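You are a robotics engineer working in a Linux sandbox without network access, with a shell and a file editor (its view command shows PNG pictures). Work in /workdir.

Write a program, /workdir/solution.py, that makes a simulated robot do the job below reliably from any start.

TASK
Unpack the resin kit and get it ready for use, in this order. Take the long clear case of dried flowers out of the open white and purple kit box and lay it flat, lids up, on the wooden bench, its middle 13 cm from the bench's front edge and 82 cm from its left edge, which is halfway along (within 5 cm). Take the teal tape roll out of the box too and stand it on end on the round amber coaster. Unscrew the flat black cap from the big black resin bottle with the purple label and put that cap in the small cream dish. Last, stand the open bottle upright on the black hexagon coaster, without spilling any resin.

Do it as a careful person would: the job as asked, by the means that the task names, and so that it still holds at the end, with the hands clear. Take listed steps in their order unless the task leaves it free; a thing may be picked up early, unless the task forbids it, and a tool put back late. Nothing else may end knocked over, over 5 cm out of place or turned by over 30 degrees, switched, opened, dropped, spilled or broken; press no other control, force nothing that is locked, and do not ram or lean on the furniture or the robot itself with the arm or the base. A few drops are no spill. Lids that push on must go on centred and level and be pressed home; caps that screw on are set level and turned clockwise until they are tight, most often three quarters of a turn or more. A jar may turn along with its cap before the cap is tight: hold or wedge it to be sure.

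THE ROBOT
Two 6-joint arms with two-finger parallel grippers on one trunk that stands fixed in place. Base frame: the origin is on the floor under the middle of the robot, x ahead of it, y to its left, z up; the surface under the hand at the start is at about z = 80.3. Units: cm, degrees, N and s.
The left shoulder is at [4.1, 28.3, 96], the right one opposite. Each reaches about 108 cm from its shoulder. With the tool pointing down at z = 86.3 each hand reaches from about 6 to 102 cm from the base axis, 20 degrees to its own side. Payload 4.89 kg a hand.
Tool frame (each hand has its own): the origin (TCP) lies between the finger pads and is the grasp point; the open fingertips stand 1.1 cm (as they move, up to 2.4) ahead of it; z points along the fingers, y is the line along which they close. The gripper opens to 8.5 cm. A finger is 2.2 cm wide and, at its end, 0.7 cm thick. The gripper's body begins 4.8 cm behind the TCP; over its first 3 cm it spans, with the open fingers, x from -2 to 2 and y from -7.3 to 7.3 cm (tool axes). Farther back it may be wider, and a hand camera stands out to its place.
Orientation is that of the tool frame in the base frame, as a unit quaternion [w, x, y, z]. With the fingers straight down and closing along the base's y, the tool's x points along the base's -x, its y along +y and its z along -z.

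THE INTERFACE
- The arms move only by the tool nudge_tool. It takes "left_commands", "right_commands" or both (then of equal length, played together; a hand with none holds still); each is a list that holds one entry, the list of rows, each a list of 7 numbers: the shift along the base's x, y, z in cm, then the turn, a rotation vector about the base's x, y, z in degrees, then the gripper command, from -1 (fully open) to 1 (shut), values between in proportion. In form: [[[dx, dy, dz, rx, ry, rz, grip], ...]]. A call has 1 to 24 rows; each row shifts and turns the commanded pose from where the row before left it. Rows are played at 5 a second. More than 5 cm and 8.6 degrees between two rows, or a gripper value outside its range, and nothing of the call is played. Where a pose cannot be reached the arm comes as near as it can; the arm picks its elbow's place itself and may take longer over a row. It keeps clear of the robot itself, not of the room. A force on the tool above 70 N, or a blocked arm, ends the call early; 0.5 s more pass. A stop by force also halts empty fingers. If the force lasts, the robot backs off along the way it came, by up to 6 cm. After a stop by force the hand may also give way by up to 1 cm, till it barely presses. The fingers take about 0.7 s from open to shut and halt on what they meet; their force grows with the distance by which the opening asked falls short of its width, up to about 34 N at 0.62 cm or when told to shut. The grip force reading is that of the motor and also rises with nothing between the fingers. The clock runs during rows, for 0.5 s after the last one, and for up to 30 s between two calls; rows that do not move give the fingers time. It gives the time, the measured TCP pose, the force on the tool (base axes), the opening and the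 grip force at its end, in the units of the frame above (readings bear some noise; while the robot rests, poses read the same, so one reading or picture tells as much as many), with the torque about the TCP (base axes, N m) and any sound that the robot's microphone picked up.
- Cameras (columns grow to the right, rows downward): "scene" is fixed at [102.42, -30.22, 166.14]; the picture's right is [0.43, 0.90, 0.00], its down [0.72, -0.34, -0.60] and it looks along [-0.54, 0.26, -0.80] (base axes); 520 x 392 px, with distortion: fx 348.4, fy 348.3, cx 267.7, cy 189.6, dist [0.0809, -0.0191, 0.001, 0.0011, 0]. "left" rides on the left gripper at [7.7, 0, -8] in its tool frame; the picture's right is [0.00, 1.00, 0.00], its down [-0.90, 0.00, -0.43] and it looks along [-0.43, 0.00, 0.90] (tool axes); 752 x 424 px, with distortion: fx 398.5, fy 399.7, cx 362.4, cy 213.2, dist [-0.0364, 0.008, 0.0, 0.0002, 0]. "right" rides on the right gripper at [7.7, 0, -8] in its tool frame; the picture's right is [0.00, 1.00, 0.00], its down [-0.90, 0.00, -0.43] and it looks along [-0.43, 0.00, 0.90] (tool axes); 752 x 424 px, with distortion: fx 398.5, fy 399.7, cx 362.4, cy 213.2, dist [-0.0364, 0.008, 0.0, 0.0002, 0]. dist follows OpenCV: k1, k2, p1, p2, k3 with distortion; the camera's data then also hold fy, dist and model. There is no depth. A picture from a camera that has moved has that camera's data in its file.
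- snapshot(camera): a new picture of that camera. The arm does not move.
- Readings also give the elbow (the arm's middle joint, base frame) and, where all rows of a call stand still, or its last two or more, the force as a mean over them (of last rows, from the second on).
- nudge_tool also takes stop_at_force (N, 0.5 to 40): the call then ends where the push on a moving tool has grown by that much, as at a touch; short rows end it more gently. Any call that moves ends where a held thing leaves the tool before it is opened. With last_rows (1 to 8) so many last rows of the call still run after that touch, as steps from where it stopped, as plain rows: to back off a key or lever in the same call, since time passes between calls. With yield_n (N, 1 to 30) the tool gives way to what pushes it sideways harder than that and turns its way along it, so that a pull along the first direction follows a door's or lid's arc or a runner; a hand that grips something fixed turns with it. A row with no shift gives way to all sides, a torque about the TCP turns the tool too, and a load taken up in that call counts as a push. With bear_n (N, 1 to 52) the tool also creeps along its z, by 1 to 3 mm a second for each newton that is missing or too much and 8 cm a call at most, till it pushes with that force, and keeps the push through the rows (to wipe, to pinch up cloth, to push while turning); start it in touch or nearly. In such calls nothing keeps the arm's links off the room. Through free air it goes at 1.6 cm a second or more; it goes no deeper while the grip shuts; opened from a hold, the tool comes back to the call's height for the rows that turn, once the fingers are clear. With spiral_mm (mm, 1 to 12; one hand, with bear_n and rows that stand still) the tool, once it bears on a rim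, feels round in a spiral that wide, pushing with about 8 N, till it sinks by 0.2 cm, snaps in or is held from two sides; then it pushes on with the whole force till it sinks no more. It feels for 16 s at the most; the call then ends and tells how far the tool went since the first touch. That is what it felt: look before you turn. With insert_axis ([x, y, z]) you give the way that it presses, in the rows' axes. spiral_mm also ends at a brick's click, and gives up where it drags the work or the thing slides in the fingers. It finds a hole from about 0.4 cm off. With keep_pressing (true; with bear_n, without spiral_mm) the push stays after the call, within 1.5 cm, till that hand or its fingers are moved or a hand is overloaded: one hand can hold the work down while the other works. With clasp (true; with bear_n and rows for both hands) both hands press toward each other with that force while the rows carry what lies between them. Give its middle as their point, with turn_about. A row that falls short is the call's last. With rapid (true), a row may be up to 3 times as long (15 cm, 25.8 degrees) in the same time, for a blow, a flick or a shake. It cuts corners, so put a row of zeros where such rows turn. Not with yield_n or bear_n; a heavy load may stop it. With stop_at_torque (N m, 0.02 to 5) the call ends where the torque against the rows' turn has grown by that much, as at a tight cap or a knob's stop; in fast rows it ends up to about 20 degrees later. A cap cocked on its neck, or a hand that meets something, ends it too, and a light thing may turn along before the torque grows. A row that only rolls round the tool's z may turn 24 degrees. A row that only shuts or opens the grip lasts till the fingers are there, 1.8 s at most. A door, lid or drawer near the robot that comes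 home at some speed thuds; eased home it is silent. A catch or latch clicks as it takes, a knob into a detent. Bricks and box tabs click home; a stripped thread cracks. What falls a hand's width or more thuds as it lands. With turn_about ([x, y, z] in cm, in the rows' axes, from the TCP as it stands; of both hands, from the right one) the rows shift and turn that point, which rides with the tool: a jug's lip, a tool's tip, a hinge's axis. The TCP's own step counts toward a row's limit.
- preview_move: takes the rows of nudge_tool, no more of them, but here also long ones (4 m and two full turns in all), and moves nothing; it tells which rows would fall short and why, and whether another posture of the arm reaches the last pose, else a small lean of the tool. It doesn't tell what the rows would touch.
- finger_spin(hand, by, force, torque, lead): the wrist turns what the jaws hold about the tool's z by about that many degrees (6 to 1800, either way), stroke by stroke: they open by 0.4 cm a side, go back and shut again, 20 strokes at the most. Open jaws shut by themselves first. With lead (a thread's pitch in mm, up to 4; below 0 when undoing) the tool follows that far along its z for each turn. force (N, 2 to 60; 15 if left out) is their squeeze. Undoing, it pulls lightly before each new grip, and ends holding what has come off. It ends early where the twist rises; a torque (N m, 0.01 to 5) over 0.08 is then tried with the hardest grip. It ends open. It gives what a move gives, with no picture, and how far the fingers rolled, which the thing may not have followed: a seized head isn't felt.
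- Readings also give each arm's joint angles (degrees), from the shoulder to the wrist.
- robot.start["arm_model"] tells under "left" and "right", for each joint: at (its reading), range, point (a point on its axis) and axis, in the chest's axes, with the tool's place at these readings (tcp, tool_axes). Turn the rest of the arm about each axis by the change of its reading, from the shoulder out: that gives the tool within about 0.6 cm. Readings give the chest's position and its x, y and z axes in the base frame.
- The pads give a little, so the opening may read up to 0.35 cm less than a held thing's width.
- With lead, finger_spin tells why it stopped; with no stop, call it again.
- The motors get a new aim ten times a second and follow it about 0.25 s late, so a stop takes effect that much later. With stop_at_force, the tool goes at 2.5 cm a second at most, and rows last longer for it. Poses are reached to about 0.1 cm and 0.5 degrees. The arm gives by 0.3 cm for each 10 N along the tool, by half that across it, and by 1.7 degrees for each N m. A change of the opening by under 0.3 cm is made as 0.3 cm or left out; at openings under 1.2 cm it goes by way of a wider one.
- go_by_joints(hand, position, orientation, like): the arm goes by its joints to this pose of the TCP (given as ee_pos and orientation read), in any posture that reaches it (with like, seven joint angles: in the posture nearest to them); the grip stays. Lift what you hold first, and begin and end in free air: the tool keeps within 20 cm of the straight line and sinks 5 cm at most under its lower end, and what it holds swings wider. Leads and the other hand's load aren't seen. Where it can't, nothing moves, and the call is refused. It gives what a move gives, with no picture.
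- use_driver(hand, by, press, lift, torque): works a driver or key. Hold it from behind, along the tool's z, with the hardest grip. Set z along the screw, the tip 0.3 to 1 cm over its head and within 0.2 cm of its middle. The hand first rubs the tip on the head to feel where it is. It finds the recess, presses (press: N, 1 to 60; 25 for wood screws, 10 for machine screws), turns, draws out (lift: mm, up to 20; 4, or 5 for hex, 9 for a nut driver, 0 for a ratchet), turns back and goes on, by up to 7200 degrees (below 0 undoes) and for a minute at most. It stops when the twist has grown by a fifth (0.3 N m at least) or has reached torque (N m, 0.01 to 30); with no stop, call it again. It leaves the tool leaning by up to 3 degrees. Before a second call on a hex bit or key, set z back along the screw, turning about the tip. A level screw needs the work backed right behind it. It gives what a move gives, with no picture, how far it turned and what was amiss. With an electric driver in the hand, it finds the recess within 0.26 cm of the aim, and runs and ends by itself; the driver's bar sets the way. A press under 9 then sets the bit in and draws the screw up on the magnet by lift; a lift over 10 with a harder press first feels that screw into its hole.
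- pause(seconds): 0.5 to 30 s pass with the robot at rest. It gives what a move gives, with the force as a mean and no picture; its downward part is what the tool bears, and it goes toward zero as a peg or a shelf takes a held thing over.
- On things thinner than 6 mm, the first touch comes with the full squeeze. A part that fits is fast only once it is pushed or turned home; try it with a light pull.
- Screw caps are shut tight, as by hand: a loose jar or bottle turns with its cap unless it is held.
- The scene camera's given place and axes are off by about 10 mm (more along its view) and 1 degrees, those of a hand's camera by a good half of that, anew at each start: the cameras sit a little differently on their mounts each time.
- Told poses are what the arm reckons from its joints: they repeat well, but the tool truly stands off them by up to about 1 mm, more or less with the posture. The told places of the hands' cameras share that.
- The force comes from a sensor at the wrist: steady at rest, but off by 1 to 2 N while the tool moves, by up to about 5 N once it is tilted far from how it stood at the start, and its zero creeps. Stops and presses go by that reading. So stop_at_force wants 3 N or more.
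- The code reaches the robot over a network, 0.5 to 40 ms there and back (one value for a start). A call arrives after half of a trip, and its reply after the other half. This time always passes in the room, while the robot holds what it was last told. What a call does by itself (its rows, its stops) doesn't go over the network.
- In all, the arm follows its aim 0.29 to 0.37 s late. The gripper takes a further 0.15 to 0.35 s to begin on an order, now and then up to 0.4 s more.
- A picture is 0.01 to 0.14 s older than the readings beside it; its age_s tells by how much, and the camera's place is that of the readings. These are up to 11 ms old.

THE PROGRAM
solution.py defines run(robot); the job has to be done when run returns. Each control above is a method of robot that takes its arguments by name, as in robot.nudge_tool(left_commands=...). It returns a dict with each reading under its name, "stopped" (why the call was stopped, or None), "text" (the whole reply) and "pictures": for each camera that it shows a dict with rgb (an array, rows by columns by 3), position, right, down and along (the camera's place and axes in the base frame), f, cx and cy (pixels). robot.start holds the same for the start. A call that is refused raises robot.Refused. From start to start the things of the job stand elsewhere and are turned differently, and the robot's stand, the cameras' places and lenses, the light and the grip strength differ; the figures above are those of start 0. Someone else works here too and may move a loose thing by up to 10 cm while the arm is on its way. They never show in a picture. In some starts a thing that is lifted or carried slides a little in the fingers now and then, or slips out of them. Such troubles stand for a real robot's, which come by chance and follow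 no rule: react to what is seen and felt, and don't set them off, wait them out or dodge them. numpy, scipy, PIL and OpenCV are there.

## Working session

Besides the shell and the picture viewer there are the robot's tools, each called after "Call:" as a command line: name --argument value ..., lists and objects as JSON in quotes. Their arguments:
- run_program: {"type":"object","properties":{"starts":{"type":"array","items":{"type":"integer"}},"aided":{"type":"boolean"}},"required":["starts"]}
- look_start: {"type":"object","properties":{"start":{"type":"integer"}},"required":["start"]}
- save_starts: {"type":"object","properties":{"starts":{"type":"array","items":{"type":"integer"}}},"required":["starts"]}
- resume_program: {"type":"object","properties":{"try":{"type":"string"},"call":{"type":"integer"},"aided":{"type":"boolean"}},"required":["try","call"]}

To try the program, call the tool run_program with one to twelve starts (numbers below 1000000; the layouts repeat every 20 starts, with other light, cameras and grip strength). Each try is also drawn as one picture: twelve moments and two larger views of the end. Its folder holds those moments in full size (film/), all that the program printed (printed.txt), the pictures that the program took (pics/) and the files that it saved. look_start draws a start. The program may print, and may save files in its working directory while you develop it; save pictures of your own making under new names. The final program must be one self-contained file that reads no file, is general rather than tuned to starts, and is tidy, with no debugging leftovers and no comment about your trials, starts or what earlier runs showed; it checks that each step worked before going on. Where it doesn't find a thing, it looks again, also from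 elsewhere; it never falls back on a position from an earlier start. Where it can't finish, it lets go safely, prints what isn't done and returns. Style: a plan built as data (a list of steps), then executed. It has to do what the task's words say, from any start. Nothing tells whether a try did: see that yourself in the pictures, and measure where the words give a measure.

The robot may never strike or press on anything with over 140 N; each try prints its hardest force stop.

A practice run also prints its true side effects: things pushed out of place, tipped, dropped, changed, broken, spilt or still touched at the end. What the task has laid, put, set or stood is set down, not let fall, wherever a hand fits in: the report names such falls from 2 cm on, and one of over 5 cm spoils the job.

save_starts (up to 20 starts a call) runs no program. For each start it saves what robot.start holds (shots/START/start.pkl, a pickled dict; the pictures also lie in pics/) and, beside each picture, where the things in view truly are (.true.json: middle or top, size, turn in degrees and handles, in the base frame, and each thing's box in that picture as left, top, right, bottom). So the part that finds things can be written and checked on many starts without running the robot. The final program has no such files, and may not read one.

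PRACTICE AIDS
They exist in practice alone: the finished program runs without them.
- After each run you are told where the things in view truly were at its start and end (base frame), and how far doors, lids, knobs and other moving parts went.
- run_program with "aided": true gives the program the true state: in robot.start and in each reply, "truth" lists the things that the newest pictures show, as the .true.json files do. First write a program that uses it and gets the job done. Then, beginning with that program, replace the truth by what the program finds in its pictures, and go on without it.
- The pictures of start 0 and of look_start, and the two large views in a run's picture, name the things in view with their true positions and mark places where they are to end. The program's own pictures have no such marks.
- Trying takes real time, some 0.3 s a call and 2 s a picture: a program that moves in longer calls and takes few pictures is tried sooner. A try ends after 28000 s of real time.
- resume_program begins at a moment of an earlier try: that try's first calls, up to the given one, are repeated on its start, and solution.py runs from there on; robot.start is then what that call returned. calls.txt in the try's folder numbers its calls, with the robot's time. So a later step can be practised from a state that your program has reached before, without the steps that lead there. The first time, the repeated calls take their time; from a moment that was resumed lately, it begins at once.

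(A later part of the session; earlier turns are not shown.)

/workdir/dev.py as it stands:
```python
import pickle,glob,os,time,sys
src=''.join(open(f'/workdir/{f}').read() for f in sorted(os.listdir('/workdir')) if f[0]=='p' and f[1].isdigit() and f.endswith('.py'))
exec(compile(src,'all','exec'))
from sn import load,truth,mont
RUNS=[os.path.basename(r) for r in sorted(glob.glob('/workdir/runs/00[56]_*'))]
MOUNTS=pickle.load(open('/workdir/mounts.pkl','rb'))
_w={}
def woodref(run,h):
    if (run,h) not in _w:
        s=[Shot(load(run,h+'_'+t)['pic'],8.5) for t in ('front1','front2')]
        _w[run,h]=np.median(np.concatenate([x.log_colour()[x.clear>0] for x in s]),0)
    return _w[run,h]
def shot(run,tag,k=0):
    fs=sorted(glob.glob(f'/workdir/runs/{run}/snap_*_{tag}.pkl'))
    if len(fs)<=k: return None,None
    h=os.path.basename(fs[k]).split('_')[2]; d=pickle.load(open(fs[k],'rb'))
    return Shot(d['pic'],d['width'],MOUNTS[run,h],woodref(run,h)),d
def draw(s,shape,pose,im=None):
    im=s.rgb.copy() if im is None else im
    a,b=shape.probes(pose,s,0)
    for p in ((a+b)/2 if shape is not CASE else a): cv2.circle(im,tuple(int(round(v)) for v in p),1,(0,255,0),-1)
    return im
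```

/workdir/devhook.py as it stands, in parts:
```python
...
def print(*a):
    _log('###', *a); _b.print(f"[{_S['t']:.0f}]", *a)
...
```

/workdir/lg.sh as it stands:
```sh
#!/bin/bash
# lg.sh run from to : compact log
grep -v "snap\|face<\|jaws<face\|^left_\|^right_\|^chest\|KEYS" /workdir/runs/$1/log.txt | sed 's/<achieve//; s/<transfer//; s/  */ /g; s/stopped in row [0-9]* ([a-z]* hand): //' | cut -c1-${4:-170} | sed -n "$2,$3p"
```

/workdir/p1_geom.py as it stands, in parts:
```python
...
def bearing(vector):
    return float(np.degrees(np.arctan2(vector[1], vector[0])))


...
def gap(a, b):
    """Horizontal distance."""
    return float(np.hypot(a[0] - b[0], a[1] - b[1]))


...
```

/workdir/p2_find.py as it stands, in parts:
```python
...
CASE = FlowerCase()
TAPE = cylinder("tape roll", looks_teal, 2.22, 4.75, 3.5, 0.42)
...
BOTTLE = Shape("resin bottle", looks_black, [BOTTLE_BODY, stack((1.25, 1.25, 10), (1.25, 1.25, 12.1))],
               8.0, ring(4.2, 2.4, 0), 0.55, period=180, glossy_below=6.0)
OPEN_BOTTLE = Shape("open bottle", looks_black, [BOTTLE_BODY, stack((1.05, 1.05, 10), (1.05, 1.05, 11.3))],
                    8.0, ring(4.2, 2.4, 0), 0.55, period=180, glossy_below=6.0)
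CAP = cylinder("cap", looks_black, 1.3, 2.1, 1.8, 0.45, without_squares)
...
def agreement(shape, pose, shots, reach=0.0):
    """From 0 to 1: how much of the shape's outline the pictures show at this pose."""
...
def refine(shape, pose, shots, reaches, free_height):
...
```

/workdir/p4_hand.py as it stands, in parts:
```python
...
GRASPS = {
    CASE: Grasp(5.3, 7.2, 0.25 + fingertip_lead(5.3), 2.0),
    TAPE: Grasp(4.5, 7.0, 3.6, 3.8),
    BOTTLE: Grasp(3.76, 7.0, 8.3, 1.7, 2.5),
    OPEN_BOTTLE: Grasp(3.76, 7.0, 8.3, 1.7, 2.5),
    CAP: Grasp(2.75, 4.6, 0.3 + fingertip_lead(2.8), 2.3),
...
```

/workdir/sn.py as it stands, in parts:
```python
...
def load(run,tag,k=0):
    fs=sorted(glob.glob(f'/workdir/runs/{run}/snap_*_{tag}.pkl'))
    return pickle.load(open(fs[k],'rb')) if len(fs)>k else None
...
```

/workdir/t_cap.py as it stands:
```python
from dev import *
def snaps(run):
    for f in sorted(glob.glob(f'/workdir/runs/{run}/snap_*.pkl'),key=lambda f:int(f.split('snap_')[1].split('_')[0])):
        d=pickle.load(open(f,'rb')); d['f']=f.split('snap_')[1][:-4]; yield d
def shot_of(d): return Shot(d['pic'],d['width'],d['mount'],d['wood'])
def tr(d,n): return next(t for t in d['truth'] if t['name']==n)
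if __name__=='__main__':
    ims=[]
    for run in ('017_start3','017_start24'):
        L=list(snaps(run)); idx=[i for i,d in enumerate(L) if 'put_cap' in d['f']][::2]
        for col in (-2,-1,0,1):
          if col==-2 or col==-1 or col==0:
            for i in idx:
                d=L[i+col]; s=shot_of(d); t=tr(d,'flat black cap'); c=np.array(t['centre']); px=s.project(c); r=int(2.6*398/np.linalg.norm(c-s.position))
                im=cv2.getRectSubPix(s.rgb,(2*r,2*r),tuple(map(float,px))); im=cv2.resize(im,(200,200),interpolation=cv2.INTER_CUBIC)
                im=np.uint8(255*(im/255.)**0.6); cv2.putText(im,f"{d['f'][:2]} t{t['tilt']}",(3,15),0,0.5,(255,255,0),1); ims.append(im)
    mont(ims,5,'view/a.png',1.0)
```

Call:
run_program --starts '[2,7,9,10,11,12]' --aided true

```text
start 2: the program ran to its end; ended at 465 s after 248 calls; force stops 0; side effects: none; picture: runs/019_start2/film.png
truly, at the start (base frame, cm): dried flower case middle [74.6, 5.3, 85.9], turned -90.0 degrees; craft bench top [43.5, -10.0, 80.0], turned -90.0 degrees; teal tape roll middle [77.0, 15.0, 85.2], turned -90.0 degrees; amber resin coaster middle [53.5, 37.9, 80.3], turned -6.0 degrees; black resin bottle middle [78.2, -22.0, 86.0], turned -105.0 degrees; cream trinket dish middle [48.9, -56.2, 81.0], turned -66.0 degrees; black hexagon coaster middle [48.7, 11.1, 80.3], turned 94.0 degrees; flat black cap middle [78.2, -22.0, 91.4], turned -105.0 degrees; key ring middle [67.1, -23.0, 81.0], turned 50.0 degrees; key ring middle [66.8, -22.6, 80.8], turned -20.0 degrees; key ring middle [66.4, -22.3, 80.5], turned -90.0 degrees; oblong bezel frame middle [69.5, -22.0, 81.3], turned 150.0 degrees; teardrop bezel frame middle [70.0, -18.8, 80.8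], turned -11.0 degrees; oval bezel tray middle [69.9, -19.1, 80.5], turned -8.0 degrees; zip bag middle [70.8, -22.2, 80.9]; large zip bag middle [68.5, -27.7, 80.5]
truly, at the end (base frame, cm): dried flower case middle [44.1, -10.1, 80.5], turned -90.0 degrees; craft bench top [43.5, -10.0, 80.0], turned -90.0 degrees; teal tape roll middle [53.6, 37.3, 83.1], turned -119.0 degrees; amber resin coaster middle [53.5, 37.9, 80.3], turned -6.0 degrees; black resin bottle middle [48.7, 11.0, 86.3], turned -95.0 degrees; cream trinket dish middle [48.9, -56.3, 81.0], turned -66.0 degrees; black hexagon coaster middle [48.7, 11.1, 80.3], turned 94.0 degrees; flat black cap middle [48.9, -56.5, 81.5], turned -69.0 degrees; bookmark mould middle [60.5, -56.0, 80.3], turned -86.0 degrees; deep paperweight mould middle [61.0, -45.5, 81.0], turned -90.0 degrees; tweezers leaf middle [58.7, -74.8, 80.3], turned to -0.0 degrees (shut 0.0, open 5.0); steel tweezers middle [59.3, -76.0, 80.3], turned -90.0 degrees; square tile mould middle [67.5, -46.0, 80.4], turned -96.0 degrees; round coaster mould middle [69.5, -57.0, 80.5], turned -90.0 degrees; blue wiping cloth middle [69.3, 59.8, 80.3], its own corners [[60.1, 67.7, 80.3], [61.3, 51.1, 80.4], [78.0, 52.1, 80.3], [76.8, 68.8, 80.3]], 100% lying open; wooden stirring stick middle [63.5, -75.0, 80.1], turned -78.0 degrees
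truly, parts that move: pink blossom lid turns from 0 (shut) to 100 (open) degrees: -0 at the start, -0 to -0 on the way, -0 at the end; blue blossom lid turns from 0 (shut) to 100 (open) degrees: -0 at the start, -0 to -0 on the way, -0 at the end; white blossom lid turns from 0 (shut) to 100 (open) degrees: -0 at the start, -0 to -0 on the way, -0 at the end; purple sprig lid turns from 0 (shut) to 100 (open) degrees: -0 at the start, -0 to -0 on the way, -0 at the end; yellow sprig lid turns from 0 (shut) to 100 (open) degrees: -0 at the start, -0 to -0 on the way, -0 at the end; yellow blossom lid turns from 0 (shut) to 100 (open) degrees: -0 at the start, -0 to -0 on the way, 0 at the end; purple blossom lid turns from 0 (shut) to 100 (open) degrees: -0 at the start, -0 to -0 on the way, -0 at the end; red blossom lid turns from 0 (shut) to 100 (open) degrees: -0 at the start, -0 to -0 on the way, -0 at the end
[116] INJECT move tape roll late [-1.1, -1.2, 0.0]
[125] INJECT move amber coaster early [-1.3, -1.4, 0.0]
[133] stand the tape roll on the amber coaster: the tape roll is not between the fingers
[259] INJECT move resin bottle steady [-0.1, -5.1, 0.0]
[270] unscrew the cap: the resin bottle has been moved
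[347] INJECT move cream dish early [-0.3, -3.1, 0.0]
[416] INJECT move hexagon coaster late [-3.2, -5.4, 0.0]
[465] All done.

start 7: the program ran to its end; ended at 448 s after 233 calls; force stops 0; side effects: none; picture: runs/019_start7/film.png
truly, at the start (base frame, cm): dried flower case middle [84.6, 5.3, 85.9], turned -90.0 degrees; craft bench top [53.5, -10.0, 80.0], turned -90.0 degrees; teal tape roll middle [87.0, 15.0, 85.2], turned -90.0 degrees; amber resin coaster middle [45.9, 38.2, 80.3], turned -36.0 degrees; black resin bottle middle [88.2, -22.0, 86.0], turned -105.0 degrees; cream trinket dish middle [50.4, -31.1, 81.0], turned -115.0 degrees; black hexagon coaster middle [51.5, 6.7, 80.3], turned -40.0 degrees; flat black cap middle [88.2, -22.0, 91.4], turned -105.0 degrees; key ring middle [77.1, -23.0, 81.0], turned 50.0 degrees; key ring middle [76.8, -22.6, 80.8], turned -20.0 degrees; key ring middle [76.4, -22.3, 80.5], turned -90.0 degrees; large zip bag middle [78.5, -27.7, 80.5]; deep paperweight mould middle [71.0, -45.5, 81.0], turned -90.0 degrees; pink blossom lid middle [83.1, 10.6, 86.5], turned to -0.0 degrees (shut 0.0, open 100.0); oblong bezel frame middle [79.5, -22.0, 81.3], turned 150.0 degrees; dried pink blossom middle [83.3, 10.5, 85.7], turned 132.0 degrees
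truly, at the end (base frame, cm): dried flower case middle [54.1, -10.3, 80.5], turned -90.0 degrees; craft bench top [53.5, -10.0, 80.0], turned -90.0 degrees; teal tape roll middle [46.2, 38.2, 83.1], turned -90.0 degrees; amber resin coaster middle [45.9, 38.2, 80.3], turned -36.0 degrees; black resin bottle middle [51.8, 6.8, 86.3], turned -96.0 degrees; cream trinket dish middle [50.7, -31.3, 81.0], turned -113.0 degrees; black hexagon coaster middle [51.5, 6.7, 80.3], turned -40.0 degrees; flat black cap middle [50.8, -31.5, 81.5], turned -69.0 degrees; bookmark mould middle [70.5, -56.0, 80.3], turned -86.0 degrees
truly, parts that move: pink blossom lid turns from 0 (shut) to 100 (open) degrees: -0 at the start, -0 to -0 on the way, -0 at the end; blue blossom lid turns from 0 (shut) to 100 (open) degrees: -0 at the start, -0 to -0 on the way, -0 at the end; white blossom lid turns from 0 (shut) to 100 (open) degrees: -0 at the start, -0 to -0 on the way, 0 at the end; purple sprig lid turns from 0 (shut) to 100 (open) degrees: -0 at the start, -0 to -0 on the way, -0 at the end; yellow blossom lid turns from 0 (shut) to 100 (open) degrees: -0 at the start, -0 to -0 on the way, 0 at the end; yellow sprig lid turns from 0 (shut) to 100 (open) degrees: -0 at the start, -0 to -0 on the way, -0 at the end; purple blossom lid turns from 0 (shut) to 100 (open) degrees: -0 at the start, -0 to -0 on the way, -0 at the end; red blossom lid turns from 0 (shut) to 100 (open) degrees: -0 at the start, -0 to -0 on the way, -0 at the end
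[119] INJECT move tape roll late [-2.8, -1.3, 0.0]
[122] stand the tape roll on the amber coaster: the tape roll has been moved
[260] INJECT move resin bottle steady [1.6, -0.3, 0.0]
[395] INJECT move hexagon coaster early [-3.5, 1.9, 0.0]
[448] All done.

start 9: the program ran to its end; ended at 521 s after 272 calls; force stops 0; side effects: none; picture: runs/019_start9/film.png
truly, at the start (base frame, cm): dried flower case middle [74.6, -4.7, 85.9], turned -90.0 degrees; craft bench top [43.5, -20.0, 80.0], turned -90.0 degrees; teal tape roll middle [77.0, 5.0, 85.2], turned -90.0 degrees; amber resin coaster middle [48.3, 2.0, 80.3], turned -82.0 degrees; black resin bottle middle [78.2, -32.0, 86.0], turned -105.0 degrees; cream trinket dish middle [50.7, -35.4, 81.0], turned 71.0 degrees; black hexagon coaster middle [42.2, 11.7, 80.3], turned -1.0 degrees; small powder brush middle [69.6, 28.5, 80.4], turned -85.0 degrees; pink blossom lid middle [73.1, 0.6, 86.5], turned to -0.0 degrees (shut 0.0, open 100.0); dried pink blossom middle [73.3, 0.5, 85.7], turned 132.0 degrees; blue blossom lid middle [73.1, -1.5, 86.5], turned to -0.0 degrees (shut 0.0, open 100.0); purple sprig lid middle [76.1, 0.6, 86.5], turned to -0.0 degrees (shut 0.0, open 100.0); dried purple sprig middle [75.9, 0.5, 85.7], turned 6.0 degrees; dried leaf middle [73.4, -1.3, 85.5], turned -65.0 degrees; dried blue blossom middle [73.1, -1.6, 85.7], turned -95.0 degrees; dried leaf middle [75.9, 0.5, 85.5], turned -21.0 degrees
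truly, at the end (base frame, cm): dried flower case middle [44.1, -20.0, 80.5], turned -90.0 degrees; craft bench top [43.5, -20.0, 80.0], turned -90.0 degrees; teal tape roll middle [48.4, 1.9, 83.1], turned -79.0 degrees; amber resin coaster middle [48.3, 2.0, 80.3], turned -82.0 degrees; black resin bottle middle [42.2, 11.7, 86.3], turned -95.0 degrees; cream trinket dish middle [50.8, -35.4, 81.0], turned 70.0 degrees; black hexagon coaster middle [42.2, 11.7, 80.3], turned -1.0 degrees; deep paperweight mould middle [61.0, -55.5, 81.0], turned -90.0 degrees; flat black cap middle [50.9, -35.3, 81.5], turned -60.0 degrees; bookmark mould middle [60.5, -66.0, 80.3], turned -86.0 degrees; square tile mould middle [67.5, -56.0, 80.4], turned -96.0 degrees; blue wiping cloth middle [69.3, 49.8, 80.3], its own corners [[60.1, 57.7, 80.3], [61.3, 41.1, 80.4], [78.0, 42.1, 80.3], [76.8, 58.8, 80.3]], 100% lying open; red blossom lid middle [42.7, -25.3, 81.1], turned to -0.0 degrees (shut 0.0, open 100.0); pink sprig lid middle [45.6, -25.3, 81.1], turned to -0.0 degrees (shut 0.0, open 100.0); dried red blossom middle [42.8, -25.3, 80.3], turned 34.0 degrees; dried leaf middle [42.8, -25.3, 80.2], turned -42.0 degrees
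truly, parts that move: pink blossom lid turns from 0 (shut) to 100 (open) degrees: -0 at the start, -0 to -0 on the way, -0 at the end; blue blossom lid turns from 0 (shut) to 100 (open) degrees: -0 at the start, -0 to -0 on the way, -0 at the end; purple sprig lid turns from 0 (shut) to 100 (open) degrees: -0 at the start, -0 to -0 on the way, -0 at the end; yellow sprig lid turns from 0 (shut) to 100 (open) degrees: -0 at the start, -0 to -0 on the way, -0 at the end; white blossom lid turns from 0 (shut) to 100 (open) degrees: -0 at the start, -0 to -0 on the way, 0 at the end; red blossom lid turns from 0 (shut) to 100 (open) degrees: -0 at the start, -0 to -0 on the way, -0 at the end; pink sprig lid turns from 0 (shut) to 100 (open) degrees: -0 at the start, -0 to -0 on the way, -0 at the end; purple blossom lid turns from 0 (shut) to 100 (open) degrees: -0 at the start, -0 to -0 on the way, -0 at the end
[62] INJECT move flower case early [-4.3, -2.5, 0.0]
[66] lay the flower case on the bench: the flower case has been moved
[140] stand the tape roll on the amber coaster: the tape roll is not between the fingers
[168] INJECT move amber coaster late [-0.9, 3.0, 0.0]
[207] INJECT move resin bottle early [1.0, 7.9, 0.0]
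[216] bring the bottle to where both hands can work on it: the resin bottle has been moved
[521] All done.

start 10: the program ran to its end; ended at 482 s after 256 calls; force stops 0; side effects: none; picture: runs/019_start10/film.png
truly, at the start (base frame, cm): dried flower case middle [74.6, -4.7, 85.9], turned -90.0 degrees; craft bench top [43.5, -20.0, 80.0], turned -90.0 degrees; teal tape roll middle [77.0, 5.0, 85.2], turned -90.0 degrees; amber resin coaster middle [38.2, 25.2, 80.3], turned 107.0 degrees; black resin bottle middle [78.2, -32.0, 86.0], turned -105.0 degrees; cream trinket dish middle [35.4, -51.3, 81.0], turned -102.0 degrees; black hexagon coaster middle [36.3, 6.0, 80.3], turned 157.0 degrees; flat black cap middle [78.2, -32.0, 91.4], turned -105.0 degrees; oblong bezel frame middle [69.5, -32.0, 81.3], turned 150.0 degrees; key ring middle [67.1, -33.0, 81.0], turned 50.0 degrees; zip bag middle [70.7, -32.3, 80.9]; key ring middle [66.8, -32.6, 80.8], turned -20.0 degrees; large zip bag middle [68.5, -37.7, 80.5]; hexagon bezel frame middle [71.9, -32.8, 80.8], turned 170.0 degrees; gold jump ring middle [68.0, -37.4, 80.4], turned 10.0 degrees; gold jump ring middle [65.9, -35.4, 80.4], turned 109.0 degrees
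truly, at the end (base frame, cm): dried flower case middle [44.2, -19.9, 80.5], turned -90.0 degrees; craft bench top [43.5, -20.0, 80.0], turned -90.0 degrees; teal tape roll middle [38.3, 25.3, 83.1], turned -80.0 degrees; amber resin coaster middle [38.2, 25.2, 80.3], turned 107.0 degrees; black resin bottle middle [36.4, 6.0, 86.3], turned -95.0 degrees; cream trinket dish middle [35.5, -51.3, 81.0], turned -101.0 degrees; black hexagon coaster middle [36.3, 6.0, 80.3], turned 157.0 degrees; flat black cap middle [35.5, -51.4, 81.5], turned -68.0 degrees; deep paperweight mould middle [61.0, -55.5, 81.0], turned -90.0 degrees; bookmark mould middle [60.5, -66.0, 80.3], turned -86.0 degrees; square tile mould middle [67.5, -56.0, 80.4], turned -96.0 degrees; blue wiping cloth middle [69.3, 49.8, 80.3], its own corners [[60.1, 57.7, 80.3], [61.3, 41.1, 80.4], [78.0, 42.1, 80.3], [76.8, 58.7, 80.3]], 100% lying open; red blossom lid middle [42.8, -25.2, 81.1], turned to -0.0 degrees (shut 0.0, open 100.0); pink sprig lid middle [45.7, -25.2, 81.1], turned to -0.0 degrees (shut 0.0, open 100.0); dried red blossom middle [43.0, -25.2, 80.3], turned 34.0 degrees; dried pink sprig middle [45.6, -25.1, 80.3], turned 107.0 degrees
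truly, parts that move: pink blossom lid turns from 0 (shut) to 100 (open) degrees: -0 at the start, -0 to -0 on the way, -0 at the end; blue blossom lid turns from 0 (shut) to 100 (open) degrees: -0 at the start, -0 to -0 on the way, -0 at the end; purple sprig lid turns from 0 (shut) to 100 (open) degrees: -0 at the start, -0 to -0 on the way, -0 at the end; white blossom lid turns from 0 (shut) to 100 (open) degrees: -0 at the start, -0 to -0 on the way, 0 at the end; yellow sprig lid turns from 0 (shut) to 100 (open) degrees: -0 at the start, -0 to -0 on the way, -0 at the end; cream sprig lid turns from 0 (shut) to 100 (open) degrees: -0 at the start, -0 to -0 on the way, 0 at the end; red blossom lid turns from 0 (shut) to 100 (open) degrees: -0 at the start, -0 to -0 on the way, -0 at the end; pink sprig lid turns from 0 (shut) to 100 (open) degrees: -0 at the start, -0 to -0 on the way, -0 at the end
[64] INJECT move flower case late [-1.9, -1.6, 0.0]
[67] lay the flower case on the bench: the flower case has been moved
[118] INJECT move tape roll early [-2.4, 2.3, 0.0]
[125] MOVED teal tape roll [77.0, 5.0, 85.2] -> [78.0, 5.7, 85.2] -84.0 0
[130] stand the tape roll on the amber coaster: the tape roll has been moved
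[152] INJECT move amber coaster early [3.5, -3.6, 0.0]
[362] INJECT move cream dish late [3.8, 4.7, 0.0]
[420] INJECT move hexagon coaster early [6.3, 5.9, 0.0]
[482] All done.

start 11: the program ran to its end; ended at 486 s after 264 calls; force stops 0; side effects: none; picture: runs/019_start11/film.png
truly, at the start (base frame, cm): dried flower case middle [79.6, 5.3, 85.9], turned -90.0 degrees; craft bench top [48.5, -10.0, 80.0], turned -90.0 degrees; teal tape roll middle [82.0, 15.0, 85.2], turned -90.0 degrees; amber resin coaster middle [58.3, 37.7, 80.3], turned 111.0 degrees; black resin bottle middle [83.2, -22.0, 86.0], turned -105.0 degrees; cream trinket dish middle [45.5, -25.5, 81.0], turned -171.0 degrees; black hexagon coaster middle [45.2, 4.4, 80.3], turned 164.0 degrees; gold jump ring middle [70.8, -26.4, 80.4], turned 60.0 degrees; flat black cap middle [83.2, -22.0, 91.4], turned -105.0 degrees; key ring middle [72.1, -23.0, 81.0], turned 50.0 degrees; key ring middle [71.8, -22.6, 80.8], turned -20.0 degrees; large zip bag middle [73.5, -27.7, 80.5]; key ring middle [71.4, -22.3, 80.5], turned -90.0 degrees; deep paperweight mould middle [66.0, -45.5, 81.0], turned -90.0 degrees; oblong bezel frame middle [74.5, -22.0, 81.3], turned 150.0 degrees; zip bag middle [75.8, -22.3, 80.9]
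truly, at the end (base frame, cm): dried flower case middle [48.9, -10.1, 80.5], turned -90.0 degrees; teal tape roll middle [58.2, 37.7, 83.1], turned -90.0 degrees; amber resin coaster middle [58.3, 37.7, 80.3], turned 111.0 degrees; cream trinket dish middle [45.5, -25.7, 81.0], turned -171.0 degrees; bookmark mould middle [65.5, -56.0, 80.3], turned -86.0 degrees; deep paperweight mould middle [66.0, -45.5, 81.0], turned -90.0 degrees; flat black cap middle [45.5, -25.8, 81.5], turned -71.0 degrees; tweezers leaf middle [63.7, -74.8, 80.3], turned to -0.0 degrees (shut 0.0, open 5.0); steel tweezers middle [64.3, -76.0, 80.3], turned -90.0 degrees
truly, parts that move: pink blossom lid turns from 0 (shut) to 100 (open) degrees: -0 at the start, -0 to -0 on the way, -0 at the end; blue blossom lid turns from 0 (shut) to 100 (open) degrees: -0 at the start, -0 to -0 on the way, -0 at the end; white blossom lid turns from 0 (shut) to 100 (open) degrees: -0 at the start, -0 to -0 on the way, 0 at the end; purple sprig lid turns from 0 (shut) to 100 (open) degrees: -0 at the start, -0 to -0 on the way, -0 at the end; tweezers leaf turns from 0 (shut) to 5 (open) degrees: -0 at the start, -0 to -0 on the way, -0 at the end; yellow blossom lid turns from 0 (shut) to 100 (open) degrees: -0 at the start, -0 to -0 on the way, 0 at the end; yellow sprig lid turns from 0 (shut) to 100 (open) degrees: -0 at the start, -0 to -0 on the way, -0 at the end; cream sprig lid turns from 0 (shut) to 100 (open) degrees: -0 at the start, -0 to -0 on the way, 0 at the end
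[69] INJECT move flower case late [0.6, 4.9, 0.0]
[73] lay the flower case on the bench: the flower case has been moved
[129] INJECT move tape roll early [-2.4, 0.8, 0.0]
[137] stand the tape roll on the amber coaster: the tape roll has been moved
[168] INJECT move amber coaster late [-8.8, -4.1, 0.0]
[205] INJECT move resin bottle early [-6.6, 0.6, 0.0]
[214] bring the bottle to where both hands can work on it: the resin bottle has been moved
[374] INJECT move cream dish late [-2.9, 0.5, 0.0]
[430] INJECT move hexagon coaster early [1.9, -0.7, 0.0]
[486] All done.

start 12: the program ran to its end; ended at 554 s after 290 calls; force stops 0; side effects: black blank was pushed out of place; picture: runs/019_start12/film.png
truly, at the start (base frame, cm): dried flower case middle [74.6, 5.3, 85.9], turned -90.0 degrees; teal tape roll middle [77.0, 15.0, 85.2], turned -90.0 degrees; amber resin coaster middle [37.2, 34.8, 80.3], turned -170.0 degrees; black resin bottle middle [78.2, -22.0, 86.0], turned -105.0 degrees; cream trinket dish middle [51.5, -54.9, 81.0], turned -60.0 degrees; black hexagon coaster middle [41.7, 20.2, 80.3], turned -159.0 degrees; flat black cap middle [78.2, -22.0, 91.4], turned -105.0 degrees; key ring middle [67.1, -23.0, 81.0], turned 50.0 degrees; gold jump ring middle [65.8, -26.4, 80.4], turned 60.0 degrees; key ring middle [66.8, -22.6, 80.8], turned -20.0 degrees; oblong bezel frame middle [69.5, -22.0, 81.3], turned 150.0 degrees; key ring middle [66.4, -22.3, 80.5], turned -90.0 degrees; large zip bag middle [68.5, -27.7, 80.5]; zip bag middle [70.8, -22.3, 80.9]; teardrop bezel frame middle [70.0, -18.8, 80.8], turned -11.0 degrees; hexagon bezel frame middle [71.9, -22.8, 80.8], turned 170.0 degrees
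truly, at the end (base frame, cm): dried flower case middle [44.1, -10.3, 80.5], turned -90.0 degrees; teal tape roll middle [37.5, 35.0, 83.1], turned -90.0 degrees; amber resin coaster middle [37.2, 34.8, 80.3], turned -170.0 degrees; black resin bottle middle [37.1, 22.6, 86.3], turned -96.0 degrees; cream trinket dish middle [51.6, -55.0, 81.0], turned -60.0 degrees; black hexagon coaster middle [36.9, 22.7, 80.3], turned -158.0 degrees; flat black cap middle [51.6, -55.1, 81.5], turned -59.0 degrees; bookmark mould middle [60.5, -56.0, 80.3], turned -86.0 degrees; deep paperweight mould middle [61.0, -45.5, 81.0], turned -90.0 degrees; tweezers leaf middle [58.7, -74.8, 80.3], turned to -0.0 degrees (shut 0.0, open 5.0); steel tweezers middle [59.3, -76.0, 80.3], turned -90.0 degrees; square tile mould middle [67.5, -46.0, 80.4], turned -96.0 degrees; round coaster mould middle [69.5, -57.0, 80.5], turned -90.0 degrees; blue wiping cloth middle [69.3, 59.8, 80.3], its own corners [[60.1, 67.7, 80.3], [61.3, 51.1, 80.4], [78.0, 52.1, 80.3], [76.8, 68.7, 80.3]], 100% lying open; small powder brush middle [63.3, 38.5, 80.4], turned -85.0 degrees; wooden stirring stick middle [63.5, -75.0, 80.1], turned -78.0 degrees
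truly, parts that move: pink blossom lid turns from 0 (shut) to 100 (open) degrees: -0 at the start, -0 to -0 on the way, -0 at the end; blue blossom lid turns from 0 (shut) to 100 (open) degrees: -0 at the start, -0 to -0 on the way, -0 at the end; purple sprig lid turns from 0 (shut) to 100 (open) degrees: -0 at the start, -0 to -0 on the way, -0 at the end; white blossom lid turns from 0 (shut) to 100 (open) degrees: -0 at the start, -0 to -0 on the way, 0 at the end; yellow sprig lid turns from 0 (shut) to 100 (open) degrees: -0 at the start, -0 to -0 on the way, -0 at the end; yellow blossom lid turns from 0 (shut) to 100 (open) degrees: -0 at the start, -0 to -0 on the way, 0 at the end; purple blossom lid turns from 0 (shut) to 100 (open) degrees: -0 at the start, -0 to -0 on the way, -0 at the end; red blossom lid turns from 0 (shut) to 100 (open) degrees: -0 at the start, -0 to -0 on the way, -0 at the end
[63] INJECT move flower case early [-4.0, 0.3, 0.0]
[67] lay the flower case on the bench: the flower case has been moved
[122] INJECT move tape roll early [0.8, 2.6, 0.0]
[132] stand the tape roll on the amber coaster: the tape roll has been moved
[155] INJECT move amber coaster early [4.1, 6.6, 0.0]
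[281] INJECT move resin bottle steady [-3.7, -7.6, 0.0]
[291] unscrew the cap: the resin bottle has been moved
[385] INJECT move cream dish late [2.4, -0.3, 0.0]
[455] INJECT move hexagon coaster late [1.1, 1.2, 0.0]
[461] MOVED black hexagon coaster [40.3, 21.4, 80.3] -> [39.2, 22.0, 80.3] -159.0 0
[463] MOVED black hexagon coaster [39.2, 22.0, 80.3] -> [38.0, 22.4, 80.3] -159.0 0
[467] stand the open bottle on the hexagon coaster: the hexagon coaster is not under the open bottle
[554] All done.
```

```bash
cd /workdir && n=$(./lg.sh 019_start12 1 2000 | grep -n "INJECT move hexagon" | cut -d: -f1); ./lg.sh 019_start12 $((n-32)) $((n+26)) 190
```

```text
196 404.5 jaws<let_go<let_go l p=[48.69, 11.4, 84.75] F=[-1.0, 2.1, 0.3] w=7.01 
197 406.8 let_go<let_go l p=[49.6, 22.06, 93.79] F=[-0.8, 1.8, -0.2] w=7.01 
198 407.9 rise<let_go<let_go l p=[49.6, 22.1, 96.98] F=[-1.0, 2.4, -0.4] w=7.01 
199 411.4 park<use<inspect l p=[39.94, 55.99, 111.94] F=[0.4, -0.1, -0.5] w=7.01 
 LOC cream dish n=1 s=0.85 [51.3, -55.0, 80.3, 0.0] err=[-0.28, 0.0, 0.3] 0.1s
 NEAR cream dish s=0.85 [51.3, -55.0, 80.3, 0.0] err=[-0.28, 0.0, 0.3]
 LOC cap n=1 s=0.39 [51.8, -55.1, 80.3, 0.0] err=[0.23, -0.03, -0.1] 0.1s
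 NEAR cap s=0.39 [51.8, -55.1, 80.3, 85.1] err=[0.24, -0.02, -0.1]
 LOC cap~ n=1 s=0.40 [51.3, -55.0, 80.3, 95.1] err=[-0.3, 0.06, -0.1] dyaw=-25.9 0.4s
 NEAR cap~ s=0.40 [51.3, -55.0, 80.3, 95.4] err=[-0.31, 0.05, -0.1] dyaw=-25.6
 LOC hexagon coaster n=1 s=0.66 [41.5, 20.2, 80.3, 20.8] err=[-0.25, 0.04, 0.3] 0.2s
 NEAR hexagon coaster s=0.66 [41.5, 20.2, 80.3, 20.5] err=[-0.25, 0.05, 0.3]
 LOC open bottle n=1 s=0.66 [48.2, 9.9, 80.3, 85.9] err=[-0.26, 0.02, 0.3] dyaw=0.9 0.7s
 NEAR open bottle s=0.77 [48.7, 9.9, 80.0, -94.6] err=[0.17, -0.03, 0.0] dyaw=0.4
209 430.4 look_down_on<look_down_on<pick r p=[46.43, 7.9, 100.78] F=[-0.1, 0.1, 0.5] w=8.49 
 LOC open bottle n=2 s=0.76 [48.5, 9.9, 80.3, 83.6] err=[0.05, 0.03, 0.3] dyaw=-1.4 1.2s
 NEAR open bottle s=0.86 [48.6, 9.9, 80.0, -95.1] err=[0.1, -0.02, 0.0] dyaw=-0.1
211 433.6 jaws<pick r p=[46.43, 7.91, 100.78] F=[-0.1, 0.2, 0.4] w=7.01 
212 434.9 reach<pick r p=[48.58, 9.85, 94.81] F=[0.1, 0.0, 0.5] w=7.01 
 AGREE open bottle s=0.84
214 438.9 feel_way<pick r p=[48.6, 9.85, 88.28] F=[-0.2, -0.1, 0.4] w=7.01 
215 440.8 jaws<shut_on<pick r p=[48.6, 9.85, 88.28] F=[-0.2, 0.1, 0.2] w=3.75 rel=[0.0, 0.1, -2.6] yaw=-95.0 tilt=0 
216 441.9 touch_down<take_up<pick r p=[48.59, 9.86, 88.28] F=[-0.1, -0.1, 0.6] w=3.75 rel=[0.0, 0.0, -2.6] yaw=-95.0 tilt=0 TOUCH 
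217 443.8 take_up<pick r p=[48.59, 9.84, 90.01] F=[0.7, -0.2, -1.8] w=3.75 rel=[0.0, -0.0, -2.6] yaw=-95.0 tilt=0 
218 445.7 carry<carry<deliver r p=[47.19, 11.52, 90.09] F=[0.7, 0.0, 0.3] w=3.75 rel=[-0.1, -0.4, -4.4] yaw=-95.0 tilt=0 
219 446.7 touch_down<take_up<carry r p=[47.18, 11.51, 90.09] F=[0.0, -0.3, -1.4] w=3.75 rel=[-0.1, -0.4, -4.4] yaw=-95.0 tilt=0 TOUCH 
220 449.1 jaws<take_up<carry r p=[47.24, 11.56, 90.11] F=[0.4, 0.1, 0.4] w=4.4 rel=[-0.0, -0.4, -4.4] yaw=-95.0 tilt=0 
221 451.1 feel_way<take_up<carry r p=[47.23, 11.55, 88.51] F=[0.0, -0.1, 0.3] w=4.4 rel=[-0.0, -0.4, -2.8] yaw=-95.0 tilt=0 
222 453.0 jaws<take_up<carry r p=[47.23, 11.55, 88.52] F=[0.0, 0.5, 0.4] w=3.75 rel=[-0.0, -0.4, -2.8] yaw=-95.0 tilt=0 
223 454.9 take_up<carry<carry r p=[47.19, 11.52, 90.13] F=[0.2, 0.0, -2.3] w=3.72 rel=[-0.1, -0.3, -4.4] yaw=-95.0 tilt=0 
 LOC hexagon coaster n=1 s=0.55 [41.7, 20.3, 80.3, 20.4] err=[0.05, 0.14, 0.3] 0.3s
 NEAR hexagon coaster s=0.57 [41.7, 20.3, 80.3, 21.0] err=[0.03, 0.13, 0.3]
### INJECT move hexagon coaster late [1.1, 1.2, 0.0]
225 457.2 carry<carry<deliver r p=[46.52, 13.69, 90.21] F=[0.1, -0.5, -2.1] w=3.72 rel=[-0.1, -0.3, -4.4] yaw=-95.0 tilt=0 
226 459.1 carry<carry<deliver r p=[46.5, 15.99, 90.16] F=[0.6, -0.1, -2.3] w=3.72 rel=[-0.1, -0.3, -4.4] yaw=-95.0 tilt=0 
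 LOC hexagon coaster n=1 s=0.47 [41.4, 20.7, 80.3, 23.2] err=[0.25, -0.08, 0.3] 0.2s
 NEAR hexagon coaster s=0.47 [41.4, 20.7, 80.3, 23.1] err=[0.26, -0.07, 0.3]
228 461.1 carry<carry<deliver r p=[46.11, 17.92, 90.19] F=[0.5, -0.4, -1.9] w=3.72 rel=[-0.0, -0.3, -4.4] yaw=-95.0 tilt=0 
### MOVED black hexagon coaster [40.3, 21.4, 80.3] -> [39.2, 22.0, 80.3] -159.0 0
229 462.8 carry<carry<deliver r p=[45.05, 19.46, 90.15] F=[0.1, -0.5, -2.4] w=3.72 rel=[-0.0, -0.3, -4.4] yaw=-95.0 tilt=0 
 LOC hexagon coaster n=1 s=0.42 [39.5, 22.1, 80.3, 21.0] err=[0.32, 0.12, 0.3] 0.2s
 NEAR hexagon coaster s=0.42 [39.5, 22.1, 80.3, 81.1] err=[0.31, 0.13, 0.3]
### MOVED black hexagon coaster [39.2, 22.0, 80.3] -> [38.0, 22.4, 80.3] -159.0 0
231 464.9 carry<carry<deliver r p=[43.94, 20.55, 90.13] F=[0.1, 0.2, -1.9] w=3.72 rel=[-0.0, -0.2, -4.4] yaw=-95.0 tilt=0 
232 466.6 carry<carry<deliver r p=[42.91, 21.53, 90.18] F=[0.0, 0.0, -1.6] w=3.72 rel=[-0.1, -0.3, -4.4] yaw=-95.0 tilt=0 
 LOC hexagon coaster n=1 s=0.29 [38.6, 22.0, 80.3, 34.8] err=[1.69, -0.7, 0.3] 0.2s
 NEAR hexagon coaster s=0.29 [38.6, 22.0, 80.3, 34.8] err=[1.69, -0.7, 0.3]
### stand the open bottle on the hexagon coaster: the hexagon coaster is not under the open bottle
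234 468.2 let_go<let_go r p=[42.91, 21.52, 90.19] F=[0.1, 0.0, -1.7] w=3.72 
235 469.4 touch_down<let_go<let_go r p=[42.9, 21.52, 90.11] F=[0.2, 0.0, -1.7] w=3.72 TOUCH 
236 471.1 jaws<let_go<let_go r p=[42.9, 21.51, 90.12] F=[0.1, -0.2, 0.2] w=4.31 
237 472.8 jaws<let_go<let_go r p=[42.9, 21.52, 90.12] F=[0.0, -0.1, 0.2] w=7.01 
238 474.1 rise<let_go<let_go r p=[42.89, 21.52, 96.99] F=[0.3, 0.4, -0.2] w=7.01 
 LOC hexagon coaster n=1 s=0.59 [36.9, 22.8, 80.3, 21.5] err=[-0.01, 0.06, 0.3] 0.2s
 NEAR hexagon coaster s=0.19 [44.5, 21.1, 80.3, 11.7] err=[7.63, -1.63, 0.3]
 LOC open bottle n=1 s=0.62 [42.6, 21.3, 80.3, 86.8] err=[-0.2, 0.08, 0.3] dyaw=1.8 0.7s
 NEAR open bottle s=0.62 [42.6, 21.3, 80.3, -93.2] err=[-0.2, 0.09, 0.3] dyaw=1.8
244 485.7 look_down_on<look_down_on<pick r p=[40.67, 18.98, 101.11] F=[-0.3, 0.0, 0.1] w=8.53 
 LOC open bottle n=2 s=0.71 [42.8, 21.3, 80.3, 83.6] err=[0.05, 0.1, 0.3] dyaw=-1.4 1.1s
```

```bash
cd /workdir && n=$(./lg.sh 019_start10 1 2000 | grep -n "INJECT move tape" | cut -d: -f1); ./lg.sh 019_start10 $((n-3)) $((n+16)) 190; echo; n=$(./lg.sh 019_start2 1 2000 | grep -n "INJECT move tape" | cut -d: -f1); ./lg.sh 019_start2 $((n)) $((n+16)) 190
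```

```text
 NEAR tape roll s=0.73 [77.6, 5.0, 82.3, 0.0] err=[0.64, -0.01, -0.51]
 LOC tape roll~ n=1 s=0.65 [79.9, 5.3, 80.2, 11.2] err=[2.94, 0.27, -2.65] dyaw=-78.8 0.5s
 NEAR tape roll~ s=0.65 [79.9, 5.3, 80.2, 11.1] err=[2.91, 0.26, -2.64] dyaw=-78.9
### INJECT move tape roll early [-2.4, 2.3, 0.0]
 61 122.5 look_down_on<look_down_on<pick l p=[72.34, 8.09, 96.54] F=[-0.2, -0.5, -0.2] w=8.52 
 LOC tape roll n=2 s=0.34 [76.7, 7.5, 80.1, 0.0] err=[-0.28, 2.51, -2.7] 0.3s
 NEAR tape roll s=0.34 [76.6, 7.5, 80.2, 0.0] err=[-0.36, 2.54, -2.6]
 LOC tape roll~ n=2 s=0.38 [75.6, 7.2, 82.0, 13.9] err=[-1.42, 2.24, -0.77] dyaw=-76.1 0.7s
 NEAR tape roll~ s=0.38 [75.6, 7.3, 82.0, 13.4] err=[-1.4, 2.26, -0.78] dyaw=-76.6
 63 125.4 jaws<pick<stand l p=[72.34, 8.09, 96.54] F=[-0.4, -0.6, -0.4] w=7.05 
### MOVED teal tape roll [77.0, 5.0, 85.2] -> [78.0, 5.7, 85.2] -84.0 0
 64 128.1 reach<pick<stand l p=[76.72, 7.6, 88.8] F=[0.3, -1.6, 6.8] w=7.24 
 65 129.8 reach<pick<stand l p=[76.55, 7.52, 88.34] F=[-0.2, -2.2, 5.2] w=7.36 
 AGREE tape roll s=0.18
### stand the tape roll on the amber coaster: the tape roll has been moved
 67 131.3 rise<let_go<let_go l p=[76.55, 7.56, 96.78] F=[0.0, -0.6, -0.1] w=7.05 
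 LOC amber coaster n=1 s=0.48 [38.2, 25.1, 80.3, 0.0] err=[0.02, -0.1, 0.3] 0.1s
 NEAR amber coaster s=0.48 [38.2, 25.1, 80.3, 0.0] err=[0.02, -0.1, 0.3]
 LOC tape roll n=1 s=0.59 [80.9, 5.8, 80.3, 0.0] err=[2.92, -0.5, -2.5] 0.1s
 NEAR tape roll s=0.23 [77.4, 8.4, 80.2, 0.0] err=[-0.63, 2.05, -2.6]

### INJECT move tape roll late [-1.1, -1.2, 0.0]
 56 118.5 jaws<pick<stand l p=[74.5, 15.6, 96.63] F=[0.0, 0.5, -0.1] w=7.03 
 57 119.5 reach<pick<stand l p=[75.96, 13.8, 91.14] F=[0.3, 0.6, 0.7] w=7.03 
 AGREE tape roll s=0.27
 59 122.6 feel_way<pick<stand l p=[75.92, 13.76, 86.45] F=[0.3, 0.2, 0.1] w=7.03 
 60 125.0 jaws<shut_on<pick l p=[75.91, 13.75, 86.49] F=[0.3, 0.1, -0.3] w=4.4 rel=[-0.0, 1.3, -1.3] yaw=-90.0 tilt=0 
### INJECT move amber coaster early [-1.3, -1.4, 0.0]
 61 127.3 carry<carry<deliver l p=[75.87, 13.82, 94.41] F=[-0.2, -0.1, -0.9] w=4.4 rel=[0.0, 1.4, -1.3] yaw=-90.0 tilt=0 
 62 132.7 carry<carry<deliver l p=[61.06, 31.96, 87.45] F=[0.3, 0.3, 0.7] w=1.55 rel=[0.3, 9.7, -5.0] yaw=-117.0 tilt=0 the held thing left the tool 
### stand the tape roll on the amber coaster: the tape roll is not between the fingers
 63 134.0 let_go<let_go l p=[61.07, 31.96, 87.43] F=[0.0, 0.5, 0.1] w=0.0 
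 64 135.4 rise<let_go<let_go l p=[61.01, 31.95, 96.99] F=[-0.3, 0.8, -0.5] w=0.0 
 LOC amber coaster n=1 s=0.87 [53.3, 37.9, 80.3, 0.0] err=[-0.22, -0.0, 0.3] 0.1s
 NEAR amber coaster s=0.87 [53.3, 37.9, 80.3, 0.0] err=[-0.22, -0.0, 0.3]
 LOC tape roll n=1 s=0.44 [61.1, 41.6, 80.3, 0.0] err=[-0.3, -0.06, 0.3] 0.1s
 NEAR tape roll s=0.00 [61.1, 32.0, 80.3, -90.2] err=[-0.34, -9.74, 0.3]
 LOC tape roll~ n=1 s=0.51 [61.5, 41.5, 80.3, 45.5] err=[0.12, -0.24, 0.3] dyaw=-17.5 0.2s
```

```bash
cd /workdir && cat > t_pick.py <<'EOF'
# refit at the pre-grasp picture: how far does it wander in the nominal case?
from t_cap import *
import re,collections
SH={s.name:s for s in (CASE,TAPE,BOTTLE,OPEN_BOTTLE,CAP)}
R=collections.defaultdict(list)
for r in sorted(glob.glob('/workdir/runs/0[01][0-9]_*')):
    if int(r.split('/')[-1][:3])<9 or not os.path.exists(r+'/log.txt'): continue
    L=open(r+'/log.txt').read().split('\n')
    for i,l in enumerate(L):
        m=re.match(r'\s+AGREE (.*) s=([-\d.]+)',l)
        if not m: continue
        n=int(L[i-1].split()[2]); d=pickle.load(open(glob.glob(f'{r}/snap_{n:02d}_*')[0],'rb'))
        if not d['truth']: continue
        p=np.array(eval(re.search(r'p=(\[.*?\])',L[i-2])[1])); sh=SH[m[1]]; g=GRASPS[sh]
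        nm={CASE:'dried flower case',TAPE:'teal tape roll',CAP:'flat black cap'}.get(sh,'black resin bottle'); t=tr(d,nm)
        if sh in (TAPE,CAP) and 30<t['tilt']<150: 
            continue
        pose=np.r_[p[:2],p[2]-max(sh.height+3.5,g.height+2.5),t['yaw']]
        s=shot_of(d); sc,q=refine(sh,pose,[s],(0.8,0.35),False)
        R[sh.name].append((sc,gap(q,pose),gap(pose,t['centre']),gap(q,t['centre']),float(m[2]),r.split('/')[-1]))
for k,v in R.items():
    a=np.array([x[:5] for x in v]); ok=a[:,2]<0.7
    print(k,len(v),'score min %.2f med %.2f | shift med %.2f max %.2f | agree min %.2f'%(a[ok,0].min(),np.median(a[ok,0]),np.median(a[ok,1]),a[ok,1].max(),a[ok,4].min()), np.sort(a[ok,1])[-4:].round(2))
    for x in v:
        if x[2]>=0.7: print('    off',np.round(x[:5],2),x[5])
EOF
python3 t_pick.py
```

```text
flower case 43 score min 0.64 med 0.78 | shift med 0.08 max 0.19 | agree min 0.62 [0.16 0.16 0.17 0.19]
    off [ 0.06  2.07  2.56  3.59 -0.45] 019_start10
    off [-0.02  0.38  4.92  4.66 -0.7 ] 019_start11
tape roll 62 score min 0.42 med 0.82 | shift med 0.19 max 0.95 | agree min 0.57 [0.33 0.35 0.47 0.95]
    off [0.22 0.62 2.04 2.   0.18] 019_start10
    off [0.81 2.39 2.03 0.44 0.09] 019_start11
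    off [ 0.81  3.2   3.14  0.41 -0.01] 019_start12
    off [0.83 1.47 1.59 0.17 0.27] 019_start2
    off [0.68 0.87 1.19 1.06 0.27] 019_start2
    off [ 0.8   3.12  3.11  0.06 -0.03] 019_start7
resin bottle 41 score min 0.64 med 0.82 | shift med 0.17 max 0.73 | agree min 0.57 [0.43 0.52 0.68 0.73]
    off [ 0.03  1.75  6.42  4.71 -0.18] 019_start11
    off [0.12 0.71 7.97 8.66 0.01] 019_start9
open bottle 43 score min 0.72 med 0.90 | shift med 0.11 max 0.97 | agree min 0.68 [0.2  0.2  0.26 0.97]
cap 18 score min 0.55 med 0.72 | shift med 0.11 max 2.25 | agree min 0.58 [0.37 1.93 2.11 2.25]
    off [ 0.61  0.08 15.45 15.38  0.71] 014_start4
    off [ 0.35  1.29 12.97 13.1   0.12] 018_start13
    off [ 0.29  1.76 12.89 14.26  0.14] 018_start13
    off [ 0.29  1.75 12.9  14.26  0.15] 018_start13
    off [ 0.31  1.69 12.92 14.27  0.15] 018_start13
```

```bash
cd /workdir && python3 - <<'EOF'
s=open('t_pick.py').read()
s=s.replace("float(m[2]),r.split","agreement(sh,pose,[s],0.7),r.split").replace("        if x[2]>=0.7: print","        if x[2]>=0.7 or k=='cap': print")
s=s.replace("""        if sh in (TAPE,CAP) and 30<t['tilt']<150: 
            continue
""","""        lying=sh in (TAPE,CAP) and 30<t['tilt']<150
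""").replace("        s=shot_of(d);","""        if lying:
            from scipy.spatial.transform import Rotation as Ro
            ax=np.array(d['pic']['right']); pose[3]=bearing(ax)-90; sh=sh.forms[1]
        s=shot_of(d);""")
exec(s)
EOF
```

```text
flower case 43 score min 0.64 med 0.78 | shift med 0.08 max 0.19 | agree min 0.63 [0.16 0.16 0.17 0.19]
    off [ 0.06  2.07  2.56  3.59 -0.46] 019_start10
    off [-0.02  0.38  4.92  4.66 -0.71] 019_start11
tape roll 72 score min 0.42 med 0.82 | shift med 0.18 max 0.95 | agree min 0.60 [0.33 0.35 0.47 0.95]
    off [ 0.5   4.04  3.41  1.33 -0.02] 014_start30
    off [0.52 3.39 2.5  1.34 0.03] 014_start30
    off [0.51 3.29 2.52 1.38 0.06] 014_start30
    off [0.51 3.28 2.5  1.29 0.06] 014_start30
    off [0.51 3.28 2.52 1.27 0.05] 014_start30
    off [0.53 3.22 2.47 1.26 0.08] 014_start30
    off [0.51 3.25 2.5  1.28 0.07] 014_start30
    off [0.22 0.62 2.04 2.   0.17] 019_start10
    off [0.81 2.39 2.03 0.44 0.09] 019_start11
    off [ 0.81  3.2   3.14  0.41 -0.02] 019_start12
    off [0.83 1.47 1.59 0.17 0.27] 019_start2
    off [0.68 0.87 1.19 1.06 0.28] 019_start2
    off [ 0.8   3.12  3.11  0.06 -0.03] 019_start7
resin bottle 41 score min 0.64 med 0.82 | shift med 0.17 max 0.73 | agree min 0.57 [0.43 0.52 0.68 0.73]
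    off [ 0.03  1.75  6.42  4.71 -0.13] 019_start11
    off [ 0.12  0.71  7.97  8.66 -0.01] 019_start9
open bottle 43 score min 0.72 med 0.90 | shift med 0.11 max 0.97 | agree min 0.69 [0.2  0.2  0.26 0.97]
cap 23 score min 0.55 med 0.77 | shift med 0.12 max 2.25 | agree min 0.55 [0.49 1.93 2.11 2.25]
    off [0.74 2.25 0.06 2.21 0.55] 010_start12
    off [0.86 0.12 0.34 0.28 0.88] 011_start35
    off [0.86 0.11 0.29 0.3  0.88] 011_start37
    off [0.82 0.08 0.08 0.09 0.86] 014_start19
    off [0.79 0.15 0.27 0.15 0.86] 014_start3
    off [ 0.61  0.08 15.45 15.38  0.64] 014_start4
    off [0.63 0.37 0.1  0.37 0.56] 014_start4
    off [0.89 0.05 0.22 0.22 0.9 ] 016_start24
    off [0.77 0.49 0.13 0.43 0.79] 016_start3
    off [0.82 0.17 0.12 0.06 0.83] 017_start24
    off [0.89 0.28 0.22 0.18 0.89] 017_start24
    off [0.72 0.11 0.15 0.15 0.75] 017_start3
    off [0.61 2.11 0.15 2.26 0.71] 017_start3
    off [0.89 0.08 0.06 0.09 0.9 ] 018_start1
    off [0.58 0.08 0.09 0.17 0.6 ] 018_start13
    off [ 0.35  1.29 12.97 13.1   0.08] 018_start13
    off [ 0.29  1.76 12.89 14.26  0.12] 018_start13
    off [ 0.29  1.75 12.9  14.26  0.11] 018_start13
    off [ 0.31  1.69 12.92 14.27  0.11] 018_start13
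    off [0.55 1.93 0.09 1.86 0.56] 018_start14
    off [0.71 0.13 0.25 0.23 0.74] 018_start5
    off [0.67 0.1  0.13 0.22 0.71] 018_start6
    off [0.77 0.02 0.12 0.1  0.82] 018_start8
```

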